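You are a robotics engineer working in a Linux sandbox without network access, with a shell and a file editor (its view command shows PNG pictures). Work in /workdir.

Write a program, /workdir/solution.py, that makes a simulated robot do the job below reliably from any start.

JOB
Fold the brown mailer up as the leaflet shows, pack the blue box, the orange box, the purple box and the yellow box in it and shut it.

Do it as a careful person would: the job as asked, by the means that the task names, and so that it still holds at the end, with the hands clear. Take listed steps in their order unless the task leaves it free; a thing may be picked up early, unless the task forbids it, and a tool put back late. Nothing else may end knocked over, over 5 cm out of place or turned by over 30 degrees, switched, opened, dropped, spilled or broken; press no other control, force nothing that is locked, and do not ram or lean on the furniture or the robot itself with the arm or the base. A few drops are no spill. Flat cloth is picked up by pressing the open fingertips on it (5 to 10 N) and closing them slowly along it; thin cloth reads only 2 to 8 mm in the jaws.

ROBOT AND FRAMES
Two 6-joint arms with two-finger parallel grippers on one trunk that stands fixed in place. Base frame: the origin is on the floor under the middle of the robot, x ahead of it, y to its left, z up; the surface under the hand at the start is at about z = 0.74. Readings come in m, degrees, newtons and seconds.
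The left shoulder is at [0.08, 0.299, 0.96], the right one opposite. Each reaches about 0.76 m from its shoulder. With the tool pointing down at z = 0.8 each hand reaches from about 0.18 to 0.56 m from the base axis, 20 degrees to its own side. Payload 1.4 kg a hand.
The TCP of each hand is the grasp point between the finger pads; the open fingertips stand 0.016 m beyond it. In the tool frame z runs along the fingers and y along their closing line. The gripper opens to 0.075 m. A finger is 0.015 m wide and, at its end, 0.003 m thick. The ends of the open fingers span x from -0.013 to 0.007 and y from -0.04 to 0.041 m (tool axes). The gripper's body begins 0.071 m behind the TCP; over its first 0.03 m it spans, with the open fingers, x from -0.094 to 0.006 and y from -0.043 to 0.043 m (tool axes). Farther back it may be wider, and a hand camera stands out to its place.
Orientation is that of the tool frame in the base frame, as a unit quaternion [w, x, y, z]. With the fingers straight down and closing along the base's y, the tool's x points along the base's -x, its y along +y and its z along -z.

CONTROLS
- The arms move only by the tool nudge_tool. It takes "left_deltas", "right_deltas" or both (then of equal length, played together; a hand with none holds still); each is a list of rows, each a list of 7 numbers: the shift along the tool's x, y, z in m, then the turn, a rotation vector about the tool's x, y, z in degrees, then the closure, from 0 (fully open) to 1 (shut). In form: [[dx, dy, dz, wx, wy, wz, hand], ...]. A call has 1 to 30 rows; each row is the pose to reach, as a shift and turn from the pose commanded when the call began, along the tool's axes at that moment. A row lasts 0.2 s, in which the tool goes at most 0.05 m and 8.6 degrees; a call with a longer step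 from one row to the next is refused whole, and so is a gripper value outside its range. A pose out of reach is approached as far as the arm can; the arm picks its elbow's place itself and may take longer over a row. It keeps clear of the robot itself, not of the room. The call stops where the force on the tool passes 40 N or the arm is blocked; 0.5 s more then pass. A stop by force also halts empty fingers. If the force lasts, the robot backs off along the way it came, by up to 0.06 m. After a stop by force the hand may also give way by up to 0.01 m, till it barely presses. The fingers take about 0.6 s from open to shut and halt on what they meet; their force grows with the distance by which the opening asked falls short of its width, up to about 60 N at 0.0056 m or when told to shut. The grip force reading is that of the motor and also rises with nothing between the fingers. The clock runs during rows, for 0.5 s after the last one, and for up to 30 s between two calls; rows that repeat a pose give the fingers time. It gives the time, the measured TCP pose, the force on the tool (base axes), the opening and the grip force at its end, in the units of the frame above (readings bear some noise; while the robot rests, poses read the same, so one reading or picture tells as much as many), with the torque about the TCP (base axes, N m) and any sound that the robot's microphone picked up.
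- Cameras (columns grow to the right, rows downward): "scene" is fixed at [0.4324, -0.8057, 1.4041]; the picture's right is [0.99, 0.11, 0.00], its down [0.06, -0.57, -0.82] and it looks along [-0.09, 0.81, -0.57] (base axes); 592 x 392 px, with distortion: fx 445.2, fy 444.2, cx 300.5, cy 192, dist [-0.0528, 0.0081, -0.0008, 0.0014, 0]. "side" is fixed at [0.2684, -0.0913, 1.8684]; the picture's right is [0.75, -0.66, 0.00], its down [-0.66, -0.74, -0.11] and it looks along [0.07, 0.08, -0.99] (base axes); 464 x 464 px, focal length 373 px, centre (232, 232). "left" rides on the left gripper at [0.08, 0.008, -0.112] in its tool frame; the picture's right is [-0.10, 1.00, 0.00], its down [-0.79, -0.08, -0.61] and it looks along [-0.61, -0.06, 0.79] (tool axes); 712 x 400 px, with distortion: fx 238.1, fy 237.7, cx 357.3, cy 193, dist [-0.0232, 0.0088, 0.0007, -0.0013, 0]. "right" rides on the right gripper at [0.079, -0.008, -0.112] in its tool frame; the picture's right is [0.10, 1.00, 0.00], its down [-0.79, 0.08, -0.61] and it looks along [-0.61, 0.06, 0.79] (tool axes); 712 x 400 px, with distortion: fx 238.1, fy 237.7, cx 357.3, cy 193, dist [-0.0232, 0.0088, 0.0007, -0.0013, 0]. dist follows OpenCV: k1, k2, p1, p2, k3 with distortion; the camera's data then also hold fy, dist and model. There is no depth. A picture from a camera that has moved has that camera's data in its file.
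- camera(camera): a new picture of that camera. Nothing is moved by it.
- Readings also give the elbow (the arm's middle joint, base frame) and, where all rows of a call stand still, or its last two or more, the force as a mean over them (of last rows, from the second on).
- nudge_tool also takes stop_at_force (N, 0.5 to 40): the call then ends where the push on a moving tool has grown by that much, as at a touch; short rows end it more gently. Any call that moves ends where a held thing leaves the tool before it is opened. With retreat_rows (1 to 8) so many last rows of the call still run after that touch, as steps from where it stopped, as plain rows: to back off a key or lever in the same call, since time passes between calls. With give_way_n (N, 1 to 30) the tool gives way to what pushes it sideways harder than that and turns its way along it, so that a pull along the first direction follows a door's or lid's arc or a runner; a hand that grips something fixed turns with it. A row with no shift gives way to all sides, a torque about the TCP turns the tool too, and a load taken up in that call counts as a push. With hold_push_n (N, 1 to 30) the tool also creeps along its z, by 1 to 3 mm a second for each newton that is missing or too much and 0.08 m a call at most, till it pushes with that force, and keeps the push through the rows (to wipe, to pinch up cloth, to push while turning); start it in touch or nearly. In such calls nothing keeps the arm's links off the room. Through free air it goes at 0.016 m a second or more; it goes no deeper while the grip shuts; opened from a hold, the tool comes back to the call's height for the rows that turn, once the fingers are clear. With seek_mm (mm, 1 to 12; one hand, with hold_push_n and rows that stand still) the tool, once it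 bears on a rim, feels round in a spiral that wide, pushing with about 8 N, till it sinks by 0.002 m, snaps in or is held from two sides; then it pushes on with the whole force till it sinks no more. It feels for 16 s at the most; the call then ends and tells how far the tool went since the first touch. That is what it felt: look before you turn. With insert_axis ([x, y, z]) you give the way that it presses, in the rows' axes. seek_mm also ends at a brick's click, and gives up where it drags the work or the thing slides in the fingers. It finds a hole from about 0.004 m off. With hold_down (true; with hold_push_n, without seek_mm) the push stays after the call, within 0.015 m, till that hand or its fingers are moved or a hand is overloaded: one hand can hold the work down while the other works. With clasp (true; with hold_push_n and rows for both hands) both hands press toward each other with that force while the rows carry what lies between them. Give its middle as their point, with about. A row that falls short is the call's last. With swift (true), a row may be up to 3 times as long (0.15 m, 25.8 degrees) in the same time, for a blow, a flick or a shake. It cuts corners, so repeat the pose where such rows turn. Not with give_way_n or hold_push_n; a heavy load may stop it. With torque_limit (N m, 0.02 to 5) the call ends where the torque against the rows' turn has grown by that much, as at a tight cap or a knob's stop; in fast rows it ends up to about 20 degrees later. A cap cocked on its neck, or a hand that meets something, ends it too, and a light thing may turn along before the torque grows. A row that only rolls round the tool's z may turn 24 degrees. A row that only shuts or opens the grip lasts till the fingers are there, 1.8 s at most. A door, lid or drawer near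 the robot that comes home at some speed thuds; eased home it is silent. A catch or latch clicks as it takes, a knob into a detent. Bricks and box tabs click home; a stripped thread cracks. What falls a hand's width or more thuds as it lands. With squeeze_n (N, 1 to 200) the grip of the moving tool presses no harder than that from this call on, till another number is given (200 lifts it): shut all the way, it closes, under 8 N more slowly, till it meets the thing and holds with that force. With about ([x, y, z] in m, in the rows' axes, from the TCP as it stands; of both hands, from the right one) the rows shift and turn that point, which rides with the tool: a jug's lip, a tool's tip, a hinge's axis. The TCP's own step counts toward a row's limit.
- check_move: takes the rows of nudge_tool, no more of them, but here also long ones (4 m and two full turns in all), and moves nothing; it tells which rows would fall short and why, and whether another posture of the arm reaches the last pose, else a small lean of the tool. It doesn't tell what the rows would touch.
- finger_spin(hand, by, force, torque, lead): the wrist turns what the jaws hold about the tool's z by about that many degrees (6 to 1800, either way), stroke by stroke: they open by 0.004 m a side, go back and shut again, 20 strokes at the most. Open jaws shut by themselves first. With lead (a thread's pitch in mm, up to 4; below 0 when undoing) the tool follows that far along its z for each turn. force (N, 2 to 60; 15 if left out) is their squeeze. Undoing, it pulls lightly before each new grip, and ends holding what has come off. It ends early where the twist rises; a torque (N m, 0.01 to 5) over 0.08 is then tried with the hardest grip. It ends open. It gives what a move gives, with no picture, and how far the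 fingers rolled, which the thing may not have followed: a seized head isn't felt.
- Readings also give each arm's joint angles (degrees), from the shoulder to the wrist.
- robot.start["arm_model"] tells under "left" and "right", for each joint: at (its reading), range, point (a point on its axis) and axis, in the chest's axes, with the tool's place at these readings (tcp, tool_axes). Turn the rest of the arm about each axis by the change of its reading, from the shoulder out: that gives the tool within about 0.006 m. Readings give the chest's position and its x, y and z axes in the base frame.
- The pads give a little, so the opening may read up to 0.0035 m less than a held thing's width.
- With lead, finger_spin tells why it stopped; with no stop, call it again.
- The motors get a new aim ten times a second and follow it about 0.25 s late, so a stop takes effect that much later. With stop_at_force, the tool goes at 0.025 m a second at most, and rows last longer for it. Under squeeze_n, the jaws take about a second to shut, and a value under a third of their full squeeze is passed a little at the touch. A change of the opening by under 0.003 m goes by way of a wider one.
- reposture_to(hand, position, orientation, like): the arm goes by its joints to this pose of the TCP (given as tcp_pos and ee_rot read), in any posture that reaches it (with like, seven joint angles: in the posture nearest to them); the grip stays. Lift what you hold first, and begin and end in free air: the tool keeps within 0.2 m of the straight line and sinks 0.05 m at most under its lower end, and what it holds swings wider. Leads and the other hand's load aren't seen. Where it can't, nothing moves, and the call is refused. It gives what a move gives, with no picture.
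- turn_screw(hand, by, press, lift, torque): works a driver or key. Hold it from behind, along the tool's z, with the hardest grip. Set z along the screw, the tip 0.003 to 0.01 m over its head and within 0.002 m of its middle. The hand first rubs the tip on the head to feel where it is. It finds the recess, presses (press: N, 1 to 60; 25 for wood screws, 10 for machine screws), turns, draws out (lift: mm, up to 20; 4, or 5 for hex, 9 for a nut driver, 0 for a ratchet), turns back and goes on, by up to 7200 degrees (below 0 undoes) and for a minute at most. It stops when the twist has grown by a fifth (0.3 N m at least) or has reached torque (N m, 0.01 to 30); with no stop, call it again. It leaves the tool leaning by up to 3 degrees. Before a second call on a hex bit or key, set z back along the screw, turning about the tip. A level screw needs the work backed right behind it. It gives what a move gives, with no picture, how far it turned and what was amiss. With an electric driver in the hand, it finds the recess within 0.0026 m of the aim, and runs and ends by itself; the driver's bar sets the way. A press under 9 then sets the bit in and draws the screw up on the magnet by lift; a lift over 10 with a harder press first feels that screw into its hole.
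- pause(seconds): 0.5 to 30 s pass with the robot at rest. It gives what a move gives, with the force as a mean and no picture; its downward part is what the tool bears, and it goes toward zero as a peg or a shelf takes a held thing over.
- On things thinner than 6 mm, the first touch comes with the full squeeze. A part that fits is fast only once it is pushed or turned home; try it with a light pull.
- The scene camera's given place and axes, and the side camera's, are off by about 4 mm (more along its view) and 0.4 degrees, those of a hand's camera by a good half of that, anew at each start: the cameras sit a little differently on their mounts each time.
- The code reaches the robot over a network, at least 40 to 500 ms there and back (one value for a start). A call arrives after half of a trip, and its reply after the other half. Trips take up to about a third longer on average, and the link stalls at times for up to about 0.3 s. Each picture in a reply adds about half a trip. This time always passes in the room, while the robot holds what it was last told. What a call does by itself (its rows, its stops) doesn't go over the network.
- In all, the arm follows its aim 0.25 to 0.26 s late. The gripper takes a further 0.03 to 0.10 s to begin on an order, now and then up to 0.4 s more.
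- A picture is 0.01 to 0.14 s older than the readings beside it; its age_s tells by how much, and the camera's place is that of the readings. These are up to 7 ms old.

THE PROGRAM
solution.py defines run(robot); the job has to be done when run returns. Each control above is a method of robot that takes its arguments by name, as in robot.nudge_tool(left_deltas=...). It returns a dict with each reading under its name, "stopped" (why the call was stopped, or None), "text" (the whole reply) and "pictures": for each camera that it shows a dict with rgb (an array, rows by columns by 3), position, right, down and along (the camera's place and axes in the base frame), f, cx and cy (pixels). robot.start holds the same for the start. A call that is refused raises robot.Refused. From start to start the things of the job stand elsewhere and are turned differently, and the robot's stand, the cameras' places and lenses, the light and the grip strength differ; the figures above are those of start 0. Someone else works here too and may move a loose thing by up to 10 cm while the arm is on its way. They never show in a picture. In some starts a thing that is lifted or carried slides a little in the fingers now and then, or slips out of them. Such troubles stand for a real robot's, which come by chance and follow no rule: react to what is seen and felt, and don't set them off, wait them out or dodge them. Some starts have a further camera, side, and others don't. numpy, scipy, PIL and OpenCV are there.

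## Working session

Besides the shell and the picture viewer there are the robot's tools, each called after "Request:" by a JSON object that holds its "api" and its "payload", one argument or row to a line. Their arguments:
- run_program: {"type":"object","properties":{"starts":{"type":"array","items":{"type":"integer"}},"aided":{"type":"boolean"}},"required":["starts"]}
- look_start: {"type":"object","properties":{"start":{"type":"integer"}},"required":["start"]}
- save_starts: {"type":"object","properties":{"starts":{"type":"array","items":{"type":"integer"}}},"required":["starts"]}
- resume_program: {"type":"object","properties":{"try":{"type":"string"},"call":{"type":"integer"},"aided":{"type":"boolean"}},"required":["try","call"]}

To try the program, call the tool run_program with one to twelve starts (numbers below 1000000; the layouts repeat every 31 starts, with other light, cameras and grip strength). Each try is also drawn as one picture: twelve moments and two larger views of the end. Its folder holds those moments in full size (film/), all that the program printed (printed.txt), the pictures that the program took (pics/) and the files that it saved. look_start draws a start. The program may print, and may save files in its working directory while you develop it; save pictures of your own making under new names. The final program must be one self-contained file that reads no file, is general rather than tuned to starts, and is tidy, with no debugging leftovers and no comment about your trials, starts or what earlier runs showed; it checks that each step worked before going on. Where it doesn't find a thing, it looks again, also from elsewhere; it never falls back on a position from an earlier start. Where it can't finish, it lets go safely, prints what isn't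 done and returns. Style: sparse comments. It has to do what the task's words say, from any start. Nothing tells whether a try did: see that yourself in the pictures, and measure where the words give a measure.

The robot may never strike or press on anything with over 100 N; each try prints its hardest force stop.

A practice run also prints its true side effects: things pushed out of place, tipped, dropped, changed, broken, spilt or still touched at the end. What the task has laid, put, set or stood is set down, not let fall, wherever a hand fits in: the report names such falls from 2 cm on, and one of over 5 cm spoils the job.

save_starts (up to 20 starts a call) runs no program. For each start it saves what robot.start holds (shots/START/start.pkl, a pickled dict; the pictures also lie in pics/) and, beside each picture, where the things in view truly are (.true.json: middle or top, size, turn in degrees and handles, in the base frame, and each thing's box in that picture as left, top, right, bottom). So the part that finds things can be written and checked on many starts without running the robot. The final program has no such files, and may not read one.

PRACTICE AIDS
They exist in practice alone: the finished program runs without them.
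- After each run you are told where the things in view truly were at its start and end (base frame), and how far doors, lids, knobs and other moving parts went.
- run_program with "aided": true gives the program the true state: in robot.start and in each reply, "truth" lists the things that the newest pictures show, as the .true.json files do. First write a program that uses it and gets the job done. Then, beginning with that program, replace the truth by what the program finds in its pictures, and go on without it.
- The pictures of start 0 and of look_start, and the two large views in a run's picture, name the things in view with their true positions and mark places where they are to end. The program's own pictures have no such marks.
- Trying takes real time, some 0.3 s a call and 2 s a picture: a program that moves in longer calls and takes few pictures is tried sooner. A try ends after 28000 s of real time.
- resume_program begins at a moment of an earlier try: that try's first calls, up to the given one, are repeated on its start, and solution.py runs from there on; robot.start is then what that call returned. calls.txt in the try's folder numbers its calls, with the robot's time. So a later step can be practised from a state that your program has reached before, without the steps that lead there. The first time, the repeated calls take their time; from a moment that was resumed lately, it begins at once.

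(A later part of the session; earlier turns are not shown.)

```bash
cd /workdir && ls && wc -l src/* exp/common.py && cat src/f_fold.py
```

```text
blk.py
build.py
dry.py
exp
fit0.py
fit1.py
fit2.py
fit3.py
fit4.py
fm
full.txt
geo.py
lg
lib.py
mont.py
pics
rect.py
runs
sh.py
shots
solution.py
src
start0
t1.py
t_loc.py
t_top.py
v
   53 src/a_head.py
   61 src/b_chain.py
   49 src/base0.py
  104 src/c_model.py
  214 src/d_vision.py
   83 src/dev.py
  190 src/e_rig.py
  160 src/f_fold.py
   29 src/kin0.py
    4 src/z_job.py
   28 exp/common.py
  975 total
# ---------------------------------------------------------------- folding moves

class Folder(Rig):
    """The single folds. Each one bends its crease well past the angle wanted, since the card springs back."""

    def hold(self, seconds):
        self.robot.pause(seconds=seconds)

    def hover(self, s):
        return self.at(s, 185, -25, 110, -70, 15, 0, 50)

    def pin(self, s, u, v, hand, force=18):
        def at(w, down=0):
            return self.at(s, u, v, w, *hand, push=(0, 0, -down))
        self.go(s, at(85), at(14))
        self.go(s, at(3), at(6, force / 2), step=4)
        self.go(s, at(6, force))

    def unpin(self, s):
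        goal = self.arm[s].goal
        self.go(s, goal.shifted(0 * Z), goal.shifted(0.08 * Z), step=15)

    def prise(self, s):
        """Lifts an inner wall by friction on its edge, so that it stays ajar; gives the table's height as felt."""
        def at(u, w, inward=0, up=0, tilt=8):
            return self.at(s, u, 0, w, -90, 24, tilt, 40, 1, push=(-inward, 0, up))
        for _ in range(6):
            self.go(s, at(227, 12))
            self.go(s, at(226, 7), at(226, 1), at(226, 1.5, 0, -3), at(218, 1.5, 5, -3), step=4)
            edge, _, floor = self.fingertip(s)
            self.go(s, at(edge, 4, 6), at(edge - 2, 20, 6.5, 0.5, 2), at(edge - 8, 33, 8.5, -2, -2), step=7, wait=3)
            if abs(self.fingertip(s)[0] - edge + 9) < 8:
                self.go(s, at(edge - 1, 15, 6), at(edge, 11), at(228, 11), step=6)
                return floor - 3
        raise Failed("an inner wall would not come off the table")

    def raise_inner(self, s):
        """Bends an inner wall up at its outer crease, to serve as a handle."""
        def at(u, w, inward=0, up=0, tilt=55):
            return self.at(s, u, 0, w, -90, 10, tilt, 32, 1, push=(-inward, 0, up))
        self.go(s, at(230, 70, tilt=10))
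        self.pin(-s, -40, 0, (-90, 12, 10), 18)
        self.go(s, at(228, 25, tilt=8))
        self.look(s)
        floor = self.prise(s)
        self.go(s, at(232, floor + 8))
        self.unpin(-s)
        self.pin(-s, -121, 0, (-90, 10, 29), 12)
        self.go(s, *[at(*point) for point in ((226, floor + 5), (212, floor + 5, 1), (198, 12, 2, 2), (187, 19, 2, 3),
                                              (177, 26, 3, 3), (166, 29, 4, 2), (155, 28, 4.5, 1))], step=6)
        self.hold(3)
        self.go(s, at(175, 25), at(215, 20), at(230, 70, tilt=20), step=15)
        self.unpin(-s)

    def handle(self, s, lean, gap=0, w=22, tilt=0, down=0):
        return self.at(s, 159 + gap / 5 + tilt / 3, 0.4 * lean - 3, w, -90, lean, tilt, gap, push=(0, 0, -down))

    def take_handles(self, lean):
        self.both(lambda s: [self.handle(s, lean, 70), self.handle(s, lean)], wait=3)

    def rock(self, name, *stages, wait=0):
        """Tips the held blank over a crease. A stage is an angle and a shift ahead and up."""
        point, axis = self.crease(name)
        lean = -5 if name == "front" else 35
        self.both(lambda s: [self.handle(s, lean).turned(point, axis, -angle).shifted(vec(ahead, 0, up) * MM)
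                             for angle, ahead, up in stages], wait=wait)

    def break_walls(self):
        """Lets the table bend the front and back walls far enough for a finger to get under them."""
        ahead = (0.465 - self.belief["pose"][0]) / MM
        self.both(lambda s: [self.handle(s, 0, 70, 80)])
        self.take_handles(-5)
        self.rock("front", (0, 0, 15), (30, ahead / 2, 45), (35, ahead, 40), (35, ahead, 0), (55, ahead, 0),
                  (72, ahead, 0), wait=3)
        self.rock("front", (60, ahead, 30), (30, ahead / 2, 30), (0, 0, 15), (0, 0, 0))
        self.both(lambda s: [self.handle(s, -5, 70)])
        self.take_handles(35)
        self.rock("back", (30, -15, 0), (56, -30, 0), (30, -15, 0), (0, 0, 0))

    def drop_handle(self, s):
        self.go(s, self.handle(s, 35, 70), self.handle(s, 25, 70, 85))

    def pin_base(self, s, u=35):
        self.pin(s, u, -3, (-90, 27, 8, 30), 16)

    def behind_lid(self, angle, u=64, force=0):
        radius = np.interp(angle, [50, 90, 135, 145], [176, 150, 70, 46])
        return self.at(-1, u, HALF_DEPTH + radius * cos(angle), 2 + radius * sin(angle), -90,
                       np.interp(angle, [15, 70], [25, 0]), np.interp(angle, [50, 125, 150], [60, 55, 28]),
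                       push=(0, -force * sin(angle), force * cos(angle)))

    def fold_back(self):
        """The right hand holds the blank down while the left one sweeps the lid over."""
        at = self.behind_lid
        self.go(-1, self.at(-1, 180, 100, 100, -90, 20, 45), at(12, 150), at(4, 130), at(4))
        self.go(-1, *[at(angle, force=1.5) for angle in range(12, 83, 10)], at(60), at(40), step=20)
        self.unpin(1)
        self.pin(1, 139, -20, (-90, 18, 30), 16)
        self.go(-1, *[at(angle, force=1.5) for angle in range(60, 121, 10)], step=15)
        self.go(-1, at(135, force=3), at(145, force=8), step=10)
        self.go(-1, at(152, force=15), at(160, force=21), step=3)
        self.hold(10)
        self.go(-1, *[at(angle) for angle in range(145, 59, -10)], at(60, 185), step=15)

    def fold_front(self):
        def at(angle, force=0, clear=0):
            v, w = (-55 * cos(angle), 55 * sin(angle) - 14) if angle < 90 else (-42 * cos(angle), 42 * sin(angle))
            return self.at(-1, 35, v - HALF_DEPTH - 2 - clear, max(10, 2 + w), 0, 34,
                           np.interp(angle, [30, 120], [-20, -5]), push=(0, force * sin(angle), force * cos(angle)))
        self.unpin(1)
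        self.pin(1, 139, 14, (-90, 12, 30), 18)
        self.go(-1, self.at(-1, 90, -130, 70, 0, 35, -20), at(28, 0, 22))
        self.go(-1, at(28, 1), *[at(angle, 6) for angle in (50, 70, 90, 110, 130, 140)], step=9)
        self.go(-1, at(150, 12), at(155, 18), at(162, 24), step=3)
        self.hold(10)
        self.go(-1, at(140), *[at(angle, 0, 8) for angle in (120, 100, 80, 60)],
                self.at(-1, 60, -110, 85, 0, 35, -20), step=15)

    def fold_ear(self, s, name):
        def at(angle, force=0, up=0, out=0):
            radius = np.interp(angle, [0, 60], [40, 36])
            side = 1 if name == "back ear" else -1
            hand = (-90, np.interp(angle, [30, 120], [-5, 42]), 38) if side > 0 else (
                0, 35, np.interp(angle, [40, 110], [-20, -7]))
            return self.at(s, 100 + radius * cos(angle) + 5 * sin(angle) + out,
                           side * (57 - radius * sin(angle) + 5 * cos(angle)),
                           np.interp(angle, [0, 90], [21, 27]) + up, *hand,
                           push=(-force * sin(angle), -side * force * cos(angle), 0))
        self.go(s, at(0, 0, 65, 35), at(-70, 0, 55, 45), at(-70, 0, 5, 12), at(-68))
        self.go(s, at(-45), at(-20, 0.5), *[at(angle, 1.5) for angle in range(0, 141, 20)], step=10)
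        self.hold(5)
        self.go(s, at(110), at(80), at(55), at(50, 0, 60, 25), step=15)

    def square_walls(self):
        """Pushes the front and back walls upright again, till their ears stand on the floor."""
        at = self.behind_lid
        self.go(-1, at(62, 185), at(62), at(80), at(98, force=1), at(80), at(68), at(68, 185), step=20)

        def front(v, w=38, force=0):
            return self.at(-1, 50, v, w, 0, 30, -15, push=(0, force, 0))
        self.go(-1, self.hover(-1), front(-85, 95), front(-85))
        self.go(-1, front(-59, force=3), front(-85), step=8)
        self.go(-1, front(-85, 95))

    def roll_side(self, s):
        """One finger raises the outer wall and rolls the inner one over the ears; then both pinch it home."""
        def at(u, w, gap=0, out=0, up=0, tilt=0, lean=30):
            return self.at(s, u, 4, w, -90, lean, tilt, gap, -1, push=(out, 0, up))

        def arc(angle, tilt, gap=0):
            return at(HALF_WIDTH + 66 * cos(angle), 2 + 66 * sin(angle), gap, -2.5 * sin(angle), 2.5 * cos(angle),
                      tilt, 30 - tilt / 3)
        self.go(s, at(225, 70, tilt=40, lean=12), at(220, 14, tilt=55, lean=12))
        for p in (at(185, 13, tilt=55, lean=12), arc(11, 55), arc(30, 55), arc(50, 45), arc(70, 30, 20), arc(88, 15, 40),
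                  at(86, 64, 55, -1, -2), at(72, 58, 60, -1, -3), at(71, 48, 60, 0, -4), at(75, 38, 52, 1, -4), at(82, 30, 40, 2, -3)):
            self.go(s, p, step=8)
        for gap in (20, 0):
            self.go(s, at(100 - gap / 2, 24, gap), wait=2)
        self.go(s, at(80, 26, 40), at(80, 90, 40))
```

```bash
cd /workdir && cat src/e_rig.py && cat exp/e24.py && cat exp/common.py
```

```text
# ---------------------------------------------------------------- moving

OPEN = 75.0
SIDE_NAME = {-1: "left", 1: "right"}


class Pose:
    """Place of the fingertips' middle, the tool's axes, the opening in mm and the push that the tool exerts."""

    def __init__(self, p, R, gap=0.0, push=np.zeros(6)):
        self.p, self.R, self.gap, self.push = p, R, gap, push

    def toward(self, other, share):
        return Pose(self.p + share * (other.p - self.p), self.R @ expm(share * logm(self.R.T @ other.R)),
                    self.gap + share * (other.gap - self.gap), self.push + share * (other.push - self.push))

    def shifted(self, by):
        return Pose(self.p + by, self.R, self.gap)

    def turned(self, point, axis, degrees):
        R = turn(axis, degrees)
        return Pose(point + R @ (self.p - point), R @ self.R, self.gap)

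    def opened(self, gap):
        return Pose(self.p, self.R, gap)


def attitude(camera, lean=0.0, tilt=0.0):
    """Fingers down, the camera at a bearing; the hand leans toward it and tilts to the left of it."""
    return turn(Z, camera) @ turn(X, -tilt) @ turn(Y, lean) @ np.diag([1.0, -1, -1])


class Arm:
    def __init__(self, name, belief, reply):
        self.name, self.belief, self.chain = name, belief, belief.chains[name]
        self.read(reply)
        self.adopt()

    def read(self, reply):
        self.q = np.radians(reply[self.name + "_joint angles"])[self.chain.used]
        self.gap = reply[self.name + "_finger_gap"] / MM
        self.force = vec(reply[self.name + "_contact_force"])

    def adopt(self):
        """Takes the present pose as the commanded one."""
        self.aim, self.sent, self.way = self.q, self.q, np.zeros(6)
        self.goal = self.pose()

    def slack(self):
        return np.clip((self.sent - self.q) / DRAG * 1.5, -1, 1)

    def pose(self):
        lag = self.sent - self.q
        flex = SAG * STIFFNESS * (lag - np.clip(lag, -DRAG, DRAG))
        q = self.q + self.belief.joint_error(self.name, self.q) - PLAY * self.slack() - flex
        return Pose(*self.chain.fk(q)[:2], self.gap)

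    def solve(self, pose, seed):
        error = self.belief.joint_error(self.name, seed)
        low, high = self.chain.low + np.radians([2, 2, 28, 2, 2, 2]), self.chain.high - np.radians([2, 2, 6, 2, 2, 2])
        q, miss = self.chain.ik(pose.p, pose.R, seed + error, low + error, high + error)
        return q - error, miss

    def compliance(self):
        p, _, axes, points = self.chain.fk(self.aim)
        J = cross(axes, p - points)
        return J.T * (1 / STIFFNESS + SAG) @ J

    def lead(self, push):
        """Joint offsets that make the push, short of the lag at which the arm counts as blocked."""
        if not push.any():
            return 0
        lag = np.linalg.norm(self.compliance() @ push[:3]) / MM
        return self.chain.yielding(self.aim, push) / max(1, lag / (42 + 3.2 * np.linalg.norm(push[:3])))

    def rows_between(self, a, b, step, swing):
        give = self.compliance() @ (b.push - a.push)[:3]
        return (max(np.linalg.norm(b.p - a.p) / MM / step, np.degrees(np.linalg.norm(logm(a.R.T @ b.R))) / swing)
                + np.linalg.norm(give) / 0.012)

    def rows(self, poses):
        """Rows for nudge_tool that lead each joint by as much as friction and push hold it back."""
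        p0, R0 = self.chain.fk(self.sent)[:2]
        rows, self.miss = [], 0
        for pose in poses:
            q, miss = self.solve(pose, self.aim)
            self.miss = max(self.miss, miss)
            self.way = np.clip(self.way + (q - self.aim) / np.radians(0.2), -1, 1)
            self.aim, self.goal = q, pose
            self.sent = q + (DRAG + PLAY) * self.way + self.lead(pose.push)
            p, R = self.chain.fk(self.sent)[:2]
            row = np.r_[R0.T @ (p - R @ TIP - p0 + R0 @ TIP), np.degrees(logm(R0.T @ R)),
                        np.clip(1 - pose.gap / OPEN, 0, 1)]
            rows.append([float(value) for value in row])
        return rows


class Rig:
    """The two arms and the cameras. Side -1 is the left, +1 the right."""

    def __init__(self, robot):
        self.robot = robot
        start = robot.start
        self.belief = Belief({hand: Chain(start["arm_model"][hand], vec(start["chest position"]),
                                          start["chest axes"]) for hand in HANDS})
        self.arm = {s: Arm(name, self.belief, start) for s, name in SIDE_NAME.items()}
        self.fixed = [name for name in ("scene", "side") if name in start["pictures"]]
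        self.heard = ""

    def view(self, name, picture=None):
        name = SIDE_NAME.get(name, name)
        picture = picture or self.robot.camera(camera=name)["pictures"][name]
        for arm in self.arm.values():
            if arm.name == name:
                return View(name, picture, arm.q, arm.slack())
        return View(name, picture)

    def look(self, *names):
        return sum(self.belief.absorb(self.view(name)) for name in names)

    def plan(self, ways, step, swing):
        paths = {s: [self.arm[s].goal] for s in ways}
        for i in range(max(map(len, ways.values()))):
            legs = {s: (paths[s][-1], way[min(i, len(way) - 1)]) for s, way in ways.items()}
            count = int(max(self.arm[s].rows_between(*legs[s], step, swing) for s in legs)) + 1
            for s, (a, b) in legs.items():
                paths[s] += [a.toward(b, (k + 1) / count) for k in range(count)]
        return {s: path[1:] for s, path in paths.items()}

    def move(self, ways, step=30.0, swing=6.0, wait=0, **options):
        """Leads the hands together through their poses, by up to step mm and swing degrees a row."""
        paths = {s: path + path[-1:] * wait for s, path in self.plan(ways, step, swing).items()}
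        slips = 0
        while any(paths.values()):
            rows = {SIDE_NAME[s] + "_deltas": self.arm[s].rows(path[:30]) for s, path in paths.items()}
            reply = self.robot.nudge_tool(**rows, **options)
            self.heard += reply["text"]
            for arm in self.arm.values():
                arm.read(reply)
            if not (reply["stopped"] or "as far as the arm can" in reply["text"]):
                paths = {s: path[30:] for s, path in paths.items()}
                continue
            slip = re.search(r"stopped in row (\d+).*left the tool", reply["text"])
            row = int(slip[1]) - 1 if slip else 0
            rest = {s: paths[s][row:] if s in paths else [arm.goal] for s, arm in self.arm.items()}
            for arm in self.arm.values():
                arm.adopt()
            slips += 1
            if not slip or slips > 4:
                raise Failed(reply["stopped"] or "a pose was out of reach")
            paths = self.plan(rest, step, swing)

    def go(self, s, *poses, **options):
        self.move({s: poses}, **options)

    def trace(self, s, poses, limit, step=10.0):
        """Follows poses under load, adding to each push what the lag at the last one showed missing."""
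        arm, extra = self.arm[s], np.zeros(6)
        for pose in poses:
            self.go(s, Pose(pose.p, pose.R, pose.gap, pose.push + extra), step=step)
            extra[:3] += 0.7 * np.linalg.solve(arm.compliance() + 0.002 * np.eye(3), pose.p - arm.pose().p)
            extra *= min(1, limit / (np.linalg.norm(extra) + 1e-9))

    def both(self, way, **options):
        self.move({s: way(s) for s in self.arm}, **options)

    def at(self, s, u, v, w, camera, lean=0.0, tilt=0.0, gap=0.0, finger=0, push=(0, 0, 0)):
        """A pose in the mailer's frame (mm, degrees), written for the right side and mirrored by s.

        With finger 1 the point is the tip of the finger that a positive tilt lowers, with -1 the other's."""
        x, y, yaw = self.belief["pose"]
        frame = expm(Z * yaw)
        R = frame @ attitude(90 + s * (camera - 90), lean, s * tilt)
        lever, force = -R[:, 1] * s * finger * gap / 2 * MM, frame @ (vec(push) * [s, 1, 1])
        return Pose(vec(x, y, TABLE) + frame @ vec(s * u, v, w) * MM - lever, R, gap,
                    np.r_[force, cross(lever, force)])

    def crease(self, name):
        shape, i = self.belief.shape(), INDEX[name]
        return shape.place(i, PIVOT[i]), shape.direct(i, AXIS[i])

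    def local(self, p):
        x, y, yaw = self.belief["pose"]
        return expm(Z * yaw).T @ (p - vec(x, y, TABLE)) / MM

    def fingertip(self, s, finger=1):
        pose = self.arm[s].pose()
        return self.local(pose.p - s * finger * pose.R[:, 1] * pose.gap / 2 * MM) * [s, 1, 1]


def body(r):
    E=r.belief.expect
    def q(f,*a): mute(); f(*a); D.out=D.keep; D.A0={}; D.m0=99; D.say(f.__name__,*a,D.tr())
    if D.n<75:
        q(r.break_walls); E('front',34,5); E('back',16,5); q(r.drop_handle,1); q(r.pin_base,1); q(r.drop_handle,-1); snap(r,'rocked',-1); fix(r,(0,0))
        r.fold_back(); E('back',90,5); snap(r,'back',-1); assert D.A['B']>75; fix(r,(0,0))
        r.fold_front(); E('front',90,5); snap(r,'front',-1); assert D.A['F']>75; fix(r,(0,0))
        for s in(1,-1):
            q(r.unpin,s); mv(s,r.hover(s)); fix(r,(0,0)); q(r.pin_base,-s)
            for n in('back ear','front ear'): q(r.fold_ear,s,n); E((n,s),80,5)
            snap(r,'ears%d'%s,s)
        q(r.square_walls); snap(r,'square',-1); fix(r,(0,0))
    r.roll_side(-1)
    for n in('outer','top','inner'): E((n,-1),90,5)
    snap(r,'rolled',-1)
def mv(s,*p,**k):
    D.rig.go(s,*p,**k)
def mv2(f,**k):
    D.rig.both(f,**k)
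def calib(r):
    if D.n: return
    B=r.belief
    V=[r.view(n,p) for n,p in r.robot.start['pictures'].items()]
    B.x[:3]=locate_blank([v for v in V if v.name in r.fixed])[0]
    for v in V: B.absorb(v)
    for a in [(130,-20,120,-80,0,10),(110,20,70,0,25),(110,30,80,45,18,-18),(90,0,50,-80,10,42),(130,20,60,-45,30)]:
        r.move({s:[r.at(s,*a)] for s in(-1,1)}); D.say(r.look(-1),r.look(1))
    D.say([np.degrees(B[h,'zero']) for h in HANDS],[B[h,'mount']*1000 for h in HANDS])
    D.mark('calib')
def now(n): return D.T['brown mailer '+n]['now'] if D.T else 0
def mute(): D.keep=D.out; D.out=open('full.txt','a')
def loud(*a): print(*a,file=getattr(D,'keep',None),flush=True)
def pin(r,s,u,v,N=18,cam=0,lean=35,gap=65):
    h=lambda w,N=0: r.at(s,u,v,w,cam,lean,0,gap,push=(0,0,-N))
    mv(s,h(40),h(12)); mv(s,h(3),h(6,N),step=4)
def unpin(r,s,up=40):
    g=r.arm[s].goal; mv(s,g.shifted(0*Z),g.shifted(up*MM*Z),step=15)
def fix(r,o=(.003,-.003)):
    if D.T: t=D.T['brown mailer']; r.belief.x[:3]=t['centre'][0]+o[0],t['centre'][1]+o[1],np.radians(t['yaw']-1)
def snap(r,name,*who):
    r.move({s:[r.hover(s)] for s in who or(-1,1)}); mute()
    for n in(-1,1,'scene'): r.view(n)
    D.out=D.keep; D.mark(name)
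```

```bash
cd /workdir && cat src/a_head.py src/b_chain.py src/c_model.py src/d_vision.py
```

```text
"""Folds a roll-end mailer from its flat blank, packs four boxes in it and shuts it."""
import re

import cv2
import numpy as np
from scipy.spatial.transform import Rotation

TABLE = 0.74
X, Y, Z = np.eye(3)
MM = 0.001


class Failed(Exception):
    pass


def vec(*v):
    return np.array(v if len(v) > 1 else v[0], float)


def unit(v):
    v = np.asarray(v, float)
    return v / (np.linalg.norm(v, axis=-1, keepdims=True) + 1e-12)


def cross(a, b):
    return a[..., [1, 2, 0]] * b[..., [2, 0, 1]] - a[..., [2, 0, 1]] * b[..., [1, 2, 0]]


def expm(w):
    return cv2.Rodrigues(np.asarray(w, float))[0]


def logm(R):
    return Rotation.from_matrix(R).as_rotvec()


def turn(axis, degrees):
    return expm(np.radians(degrees) * axis)


def sin(degrees):
    return np.sin(np.radians(degrees))


def cos(degrees):
    return np.cos(np.radians(degrees))


def wrap(degrees, period=360):
    return (degrees + period / 2) % period - period / 2


# ---------------------------------------------------------------- arm model

TIP = vec(0, 0, 0.016)
SAG = np.radians([0, 0.07, 0.05, 0.35, 0.4, 0])    # gear flex per N m
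PLAY = np.radians([0.18, 0, 0, 0, 0.08, 0.08])     # backlash that gravity doesn't take up
DRAG = np.radians([0.25, 0.55, 0.55, 0.45, 0.42, 0.43])    # lag from friction
STIFFNESS = vec(80, 80, 80, 10, 10, 10)
USUAL_LOAD = vec(0, 9, 5, 0.7, 0, 0)


class Chain:
    """Kinematics of one arm up to the middle of its fingertips."""

    def __init__(self, model, chest, chest_axes):
        C = vec(chest_axes).T
        self.used = [i for i, a in enumerate(model["axis"]) if np.linalg.norm(a) > 0.5]
        self.axis = unit(vec(model["axis"])[self.used] @ C.T)
        self.point = vec(model["point"])[self.used] @ C.T + chest
        self.at = np.radians(model["at"])[self.used]
        self.low, self.high = np.radians(model["range"])[self.used].T
        self.R = Rotation.from_matrix(C @ vec(model["tool_axes"]).T).as_matrix()
        self.tip = C @ vec(model["tcp"]) + chest + self.R @ TIP

    def fk(self, q):
        R, t = np.eye(3), np.zeros(3)
        axes, points = np.empty((6, 3)), np.empty((6, 3))
        for i, angle in enumerate(q - self.at):
            axes[i], points[i] = R @ self.axis[i], R @ self.point[i] + t
            R = R @ expm(self.axis[i] * angle)
            t = points[i] - R @ self.point[i]
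        return R @ self.tip + t, R @ self.R, axes, points

    def ik(self, p, R, q, low=None, high=None):
        low, high = (self.low, self.high) if low is None else (low, high)
        q = np.clip(q, low, high)
        for _ in range(40):
            p0, R0, axes, points = self.fk(q)
            miss = np.r_[p - p0, 0.05 * logm(R @ R0.T)]
            J = np.r_[cross(axes, p0 - points).T, 0.05 * axes.T]
            for _ in range(2):
                step = np.linalg.solve(J.T @ J + 1e-6 * np.eye(6), J.T @ miss)
                J[:, ((q <= low) & (step < 0)) | ((q >= high) & (step > 0))] = 0
            size = abs(step).max()
            if size < 1e-4:
                break
            q = np.clip(q + step * min(1, 0.3 / size), low, high)
        return q, np.linalg.norm(miss)

    def yielding(self, q, push):
        p, _, axes, points = self.fk(q)
        return (cross(axes, p - points) @ push[:3] + axes @ push[3:]) * (1 / STIFFNESS + SAG)

    def load(self, q):
        p, R, axes, at = self.fk(q)
        mass = vec(0, 1.4, 1.0, 0.45, 0.4, 0.7)
        where = vec(at[0], (at[1] + at[2]) / 2, (at[2] + at[3]) / 2, at[4], at[5],
                    p + R @ vec(-0.044, 0, -0.106))
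        moment = vec([mass[j:] @ (where[j:] - at[j]) for j in range(6)])
        return 9.8 * (cross(moment, -Z) * axes).sum(1) - USUAL_LOAD


# ---------------------------------------------------------------- mailer model
# The mailer's frame, in mm: x to its right, y toward its lid, z up from the table.

CARD = 3.0
HALF_DEPTH, HALF_WIDTH, HEIGHT, LID = 56.5, 103.2, 55.0, 109.8


def mirrored(half):
    return half + [(-u, v) for u, v in half[::-1]]


def cut_panels():
    """name: (parent, point of its crease, axis of its crease, outline when flat)"""
    panels = {
        "base": (None, (0, 0), X, mirrored([(103.2, -56.5), (103.2, 56.5)])),
        "front": ("base", (0, -56.5), -X, mirrored(
            [(4, -101), (9, -105), (11, -111.5), (101, -111.5), (101, -56.5)])),
        "back": ("base", (0, 56.5), X, mirrored([(101, 56.5), (101, 111.5)])),
        "lid": ("back", (0, 111.5), X, mirrored([(93, 111.5), (93, 221.3)])),
        "flap": ("lid", (0, 221.3), X, mirrored(
            [(87.5, 221.3), (87.5, 250), (86, 257.5), (82, 263.6), (76, 267.7), (68.5, 269.2)])),
    }
    ear = [(100, 59.3), (149, 59.3), (152, 62.3), (152, 93.7), (127.5, 107.6), (100, 109.3)]
    for s in (-1, 1):
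        for name, parent, u, outline in (
                ("front ear", "front", 100, [(u, -v) for u, v in ear[::-1]]),
                ("back ear", "back", 100, ear),
                ("outer", "base", 103.2, [(103.2, -57.5), (158.3, -57.5), (158.3, 57.5), (103.2, 57.5)]),
                ("top", ("outer", s), 158.3, [(158.3, -53.3), (165.2, -53.3), (165.2, 53.3), (158.3, 53.3)]),
                ("inner", ("top", s), 165.2, [(165.2, -53.3), (218, -50.2), (218, 50.2), (165.2, 53.3)]),
                ("wing", "lid", 91.8, [(91.8, 114), (103, 117), (113, 124), (122, 134), (130, 146),
                                       (138, 160), (138, 197.5), (91.8, 214)])):
            panels[name, s] = (parent, (s * u, 0), -s * Y, [(s * u, v) for u, v in outline][::s])
    return panels


PANELS = cut_panels()
NAMES = list(PANELS)
INDEX = {name: i for i, name in enumerate(NAMES)}
PARENT = [INDEX.get(panel[0], -1) for panel in PANELS.values()]
PIVOT = vec([(*panel[1], CARD / 2) for panel in PANELS.values()]) * MM
AXIS = vec([panel[2] for panel in PANELS.values()])
OUTLINE = [vec(panel[3]) for panel in PANELS.values()]


def carried_by():
    carried = np.eye(len(NAMES), dtype=bool)
    for i in range(1, len(NAMES)):
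        carried[i] |= carried[PARENT[i]]
    return carried


def panel_masks():
    masks = np.zeros((len(NAMES), 600, 600), np.uint8)
    for mask, outline in zip(masks, OUTLINE):
        cv2.fillPoly(mask, [np.round((outline + 300) * 8).astype(np.int32)], 1, shift=3)
    return masks.astype(bool)


def edge_points(step=4):
    owner, points, outward = [], [], []
    for i, outline in enumerate(OUTLINE):
        for a, b in zip(outline, np.roll(outline, -1, 0)):
            count = int(np.linalg.norm(b - a) / step)
            for p in [a + (b - a) * (k + 0.5) / count for k in range(count)]:
                if not (abs(p[0]) > 217 and 16 < abs(p[1]) < 43):
                    owner.append(i)
                    points.append((*p, CARD / 2))
                    outward.append(unit([b[1] - a[1], a[0] - b[0], 0]))
    return np.array(owner), vec(points) * MM, vec(outward)


CARRIED = carried_by()
MASKS = panel_masks()
EDGE_OWNER, EDGE_POINT, EDGE_OUT = edge_points()


class Shape:
    """The panels' places for a pose (x, y, yaw) and crease angles in radians."""

    def __init__(self, pose, angles):
        self.R, self.t = np.empty((len(NAMES), 3, 3)), np.empty((len(NAMES), 3))
        self.R[0], self.t[0] = expm(Z * pose[2]), (pose[0], pose[1], TABLE)
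        for i in range(1, len(NAMES)):
            R, t = self.R[PARENT[i]], self.t[PARENT[i]]
            self.R[i] = R @ expm(AXIS[i] * angles[i])
            self.t[i] = t + (R - self.R[i]) @ PIVOT[i]

    def place(self, owner, points):
        return self.direct(owner, points) + self.t[owner]

    def direct(self, owner, directions):
        return np.einsum("...ij,...j->...i", self.R[owner], directions)

    def cast(self, origin, rays):
        """Distance along each ray to each panel; infinite where it misses."""
        o = np.einsum("kji,kj->ki", self.R, origin - self.t)[:, None]
        d = rays @ self.R
        reach = (CARD / 2 * MM - o[..., 2]) / (d[..., 2] + 1e-12)
        uv = np.clip((o[..., :2] + reach[..., None] * d[..., :2]) / MM + 300.5, 0, 599).astype(int)
        hit = MASKS[np.arange(len(NAMES))[:, None], uv[..., 1], uv[..., 0]]
        return np.where(hit & (reach > 0), reach, np.inf)


# ---------------------------------------------------------------- seeing

HANDS = ("left", "right")
CAMERAS = HANDS + ("scene", "side")


class View:
    """A picture and where its camera really stood."""

    def __init__(self, name, picture, q=None, slack=None):
        self.name, self.q, self.slack = name, q, slack
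        self.rgb = np.asarray(picture["rgb"], np.float32)
        self.told_at = vec(picture["position"])
        axes = vec([picture[k] for k in ("right", "down", "along")]).T
        self.told_R = Rotation.from_matrix(axes).as_matrix()
        self.at, self.R = self.told_at, self.told_R
        self.focal = vec(picture["f"], picture.get("fy", picture["f"]))
        self.centre = vec(picture["cx"], picture["cy"]) - 0.5
        self.dist = vec(picture.get("dist", np.zeros(5)))

    def project(self, points):
        c = (points - self.at) @ self.R
        x, y = np.moveaxis(c[..., :2] / np.maximum(c[..., 2:], 0.01), -1, 0)
        k1, k2, p1, p2, k3 = self.dist
        r = np.minimum(x * x + y * y, 4)
        gain = 1 + r * (k1 + r * (k2 + r * k3))
        return np.stack([x * gain + 2 * p1 * x * y + p2 * (r + 2 * x * x),
                         y * gain + 2 * p2 * x * y + p1 * (r + 2 * y * y)], -1) * self.focal + self.centre

    def shows(self, points, margin=4):
        px = self.project(points)
        size = vec(self.rgb.shape[1::-1])
        return ((points - self.at) @ self.R[:, 2] > 0.02) & ((px > margin) & (px < size - 1 - margin)).all(-1)

    def colours(self, px):
        px = np.clip(px, -9, 2000).astype(np.float32)
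        return cv2.remap(self.rgb, px[..., 0], px[..., 1], cv2.INTER_LINEAR)


def warmth(rgb):
    """Above zero on card, well below on the green table, about zero on grey."""
    r, g, b = np.moveaxis(rgb, -1, 0)
    return (r - 0.6 * g - 0.4 * b) / (r + g + 20)


class Belief:
    """Gaussian estimate of the mailer's pose and creases and of the errors of arms and cameras."""

    def __init__(self, chains):
        self.chains, self.part = chains, {}
        sigma = []
        blocks = [("pose", [0.02, 0.02, 0.1]), ("angles", [1e-4] * len(NAMES)),
                  ("jitter", np.radians([0.12, 0.08, 0.08, 0.15, 0.15, 0.15]))]
        for name in CAMERAS:
            blocks.append(((name, "bloom"), [0.5]))
            if name in HANDS:
                blocks += [((name, "zero"), np.radians([0.8, 0.8, 0.8, 2, 2, 3])),
                           ((name, "sag"), 0.5 * SAG + 1e-7),
                           ((name, "mount"), [0.002] * 3 + [0.004] * 3)]
            else:
                blocks.append(((name, "mount"), [0.005] * 3 + [0.007] * 3))
        for key, values in blocks:
            self.part[key] = np.arange(len(sigma), len(sigma) + len(values))
            sigma += list(values)
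        self.prior = vec(sigma)
        self.x, self.P = np.zeros(len(sigma)), np.diag(self.prior ** 2)

    def __getitem__(self, key):
        return self.x[self.part[key]]

    def reset(self, index, value, sigma):
        self.x[index] = value
        self.P[index, :] = 0
        self.P[:, index] = 0
        self.P[index, index] = np.square(sigma)

    def expect(self, name, degrees, spread):
        self.reset(self.part["angles"][INDEX[name]], np.radians(degrees), np.radians(spread))

    def loosen(self, mm, degrees):
        index = self.part["pose"]
        self.P[index, index] += np.square([mm * MM, mm * MM, np.radians(degrees)])

    def angle(self, name):
        return np.degrees(self["angles"][INDEX[name]])

    def spread(self, name):
        i = self.part["angles"][INDEX[name]]
        return np.degrees(np.sqrt(self.P[i, i]))

    def shape(self):
        return Shape(self["pose"], self["angles"])

    def joint_error(self, hand, q):
        return self[hand, "zero"] + (SAG + self[hand, "sag"]) * self.chains[hand].load(q)

    def seat(self, view):
        """Puts the view's camera in its estimated place; gives the twists that each unknown adds."""
        mount = self[view.name, "mount"]
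        spin, slide = np.zeros((2, len(self.x), 3))
        R = np.eye(3)
        if view.name in HANDS:
            chain = self.chains[view.name]
            p0, R0 = chain.fk(view.q)[:2]
            q = view.q + self.joint_error(view.name, view.q) - PLAY * view.slack + self["jitter"]
            p, R, axes, points = chain.fk(q)
            view.at = p + R @ (R0.T @ (view.told_at - p0) + mount[:3])
            view.R = R @ expm(mount[3:]) @ R0.T @ view.told_R
            for key, gain in (("jitter", 1), ((view.name, "zero"), 1),
                              ((view.name, "sag"), chain.load(view.q)[:, None])):
                spin[self.part[key]], slide[self.part[key]] = gain * axes, gain * cross(points, axes)
        else:
            view.at, view.R = view.told_at + mount[:3], expm(mount[3:]) @ view.told_R
        index = self.part[view.name, "mount"]
        slide[index[:3]], spin[index[3:]], slide[index[3:]] = R.T, R.T, cross(view.at, R.T)
        return spin, slide

    def contours(self, view, shape):
        """Points of the panels' edges that stand against the background."""
        owner = EDGE_OWNER
        points, outward = shape.place(owner, EDGE_POINT), shape.direct(owner, EDGE_OUT)
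        normal = shape.R[owner][:, :, 2]
        across = unit(cross(cross(normal, outward), points - view.at))
        across *= np.sign((across * outward).sum(1))[:, None]
        reach = np.linalg.norm(points - view.at, axis=1)
        seen = shape.cast(view.at, unit(points - view.at)).min(0) > reach - 0.004
        points = points + normal * (CARD / 2 * MM * np.sign((normal * across).sum(1)))[:, None]
        beside = points + across * (0.001 + 3 * reach / view.focal[0])[:, None]
        free = np.isinf(shape.cast(view.at, unit(beside - view.at)).min(0))
        keep = seen & free & view.shows(points)
        return owner[keep], points[keep], across[keep]

    def linearise(self, view):
        spin, slide = self.seat(view)
        shape = self.shape()
        owner, points, across = self.contours(view, shape)
        px = view.project(points)
        flow = np.stack([view.project(points + 1e-4 * axis) - px for axis in (X, Y, Z)], -1) / 1e-4
        along = unit(np.einsum("nij,nj->ni", flow, cross(across, points - view.at)))
        normal = along[:, ::-1] * [1, -1]
        gradient = np.einsum("ni,nij->nj", normal, flow)
        flip = np.sign((gradient * across).sum(1))[:, None]
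        normal, gradient = normal * flip, gradient * flip
        moment = cross(points, gradient)
        J = -(moment @ spin.T + gradient @ slide.T)
        J[:, self.part["pose"]] = np.c_[gradient[:, :2], cross(points - shape.t[0], gradient)[:, 2]]
        every = np.arange(len(NAMES))
        axes, pivots = shape.direct(every, AXIS), shape.place(every, PIVOT)
        J[:, self.part["angles"]] = (moment @ axes.T + gradient @ cross(pivots, axes).T) * CARRIED[owner]
        J[:, self.part[view.name, "bloom"]] = 1
        return px + normal * self[view.name, "bloom"], normal, J

    def absorb(self, view):
        """Fits the estimate to a picture; gives the number of edge points that agree."""
        self.reset(self.part["jitter"], 0, self.prior[self.part["jitter"]])
        x0, L = self.x.copy(), np.linalg.cholesky(self.P)
        for shrink in (1, 0.7, 0.45, 0.25, 0.12, 0, 0):
            px, normal, J = self.linearise(view)
            if len(px) < 8:
                self.x = x0
                return 0
            K = J @ L
            window = np.clip(3 * shrink * np.linalg.norm(K, axis=1), 2.5, 40)
            offset, found = find_edges(view, px, normal, window)
            z = np.linalg.solve(L, self.x - x0)
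            target, scale = offset + K @ z, 0.25 * window
            for _ in range(4):
                weight = found / (1 + ((target - K @ z) / scale) ** 2) / (1 + scale) ** 2
                H = np.eye(len(z)) + K.T @ (K * weight[:, None])
                z = np.linalg.solve(H, K.T @ (weight * target))
            self.x = x0 + L @ z
        self.P = L @ np.linalg.solve(H, L.T)
        self.P = (self.P + self.P.T) / 2
        self.seat(view)
        return int((found & (abs(target - K @ z) < 1)).sum())


def find_edges(view, px, normal, window):
    """Offsets along the normals to where card gives way to the table."""
    half = np.ceil(window.max()) + 4
    s = np.arange(-half, half + 0.1, 0.5)
    w = warmth(view.colours(px[:, None] + normal[:, None] * s[:, None]))
    inside, outside, s = w[:, :-12], w[:, 12:], s[6:-6]
    drop = (w[:, 4:-8] - w[:, 8:-4]) * (inside > 0.03) * (outside < -0.04) * (inside - outside > 0.12)
    score = drop * np.exp(-0.7 * (s / window[:, None]) ** 2) * (abs(s) <= window[:, None])
    best, rows = score.argmax(1), np.arange(len(px))
    near = w[rows[:, None], best[:, None] + np.arange(13)]
    share = np.clip((near - near[:, -1:]) / (near[:, :1] - near[:, -1:] + 1e-9), 0, 1)
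    return s[best] + 0.5 * share.sum(1) - 3.25, score.max(1) > 0.03


def locate_blank(views):
    """Rough pose of the flat blank, by matching its outline to the table seen from above."""
    cell = 0.006
    x, y = np.meshgrid(np.arange(-0.15, 1.0, cell), np.arange(-0.7, 0.7, cell))
    ground = np.stack([x, y, np.full_like(x, TABLE)], -1)
    evidence = np.zeros(x.shape, np.float32)
    for view in views:
        w = warmth(view.colours(view.project(ground))) * view.shows(ground)
        evidence += (w > 0.04) * 1.0 - (w < -0.04)
    best = (-np.inf, None)
    for yaw in range(0, 360, 4):
        blank = np.zeros((105, 105), np.uint8)
        for outline in OUTLINE:
            corners = outline @ turn(Z, yaw)[:2, :2].T * MM / cell + 52
            cv2.fillPoly(blank, [np.round(corners * 8).astype(np.int32)], 1, shift=3)
        ring = cv2.dilate(blank, np.ones((9, 9))) - blank
        template = (blank / blank.sum() - ring / ring.sum()).astype(np.float32)
        _, score, _, (i, j) = cv2.minMaxLoc(cv2.matchTemplate(evidence, template, cv2.TM_CCORR))
        if score > best[0]:
            best = (score, vec(x[j + 52, i + 52], y[j + 52, i + 52], np.radians(wrap(yaw))))
    return best[1], best[0] / len(views)
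```

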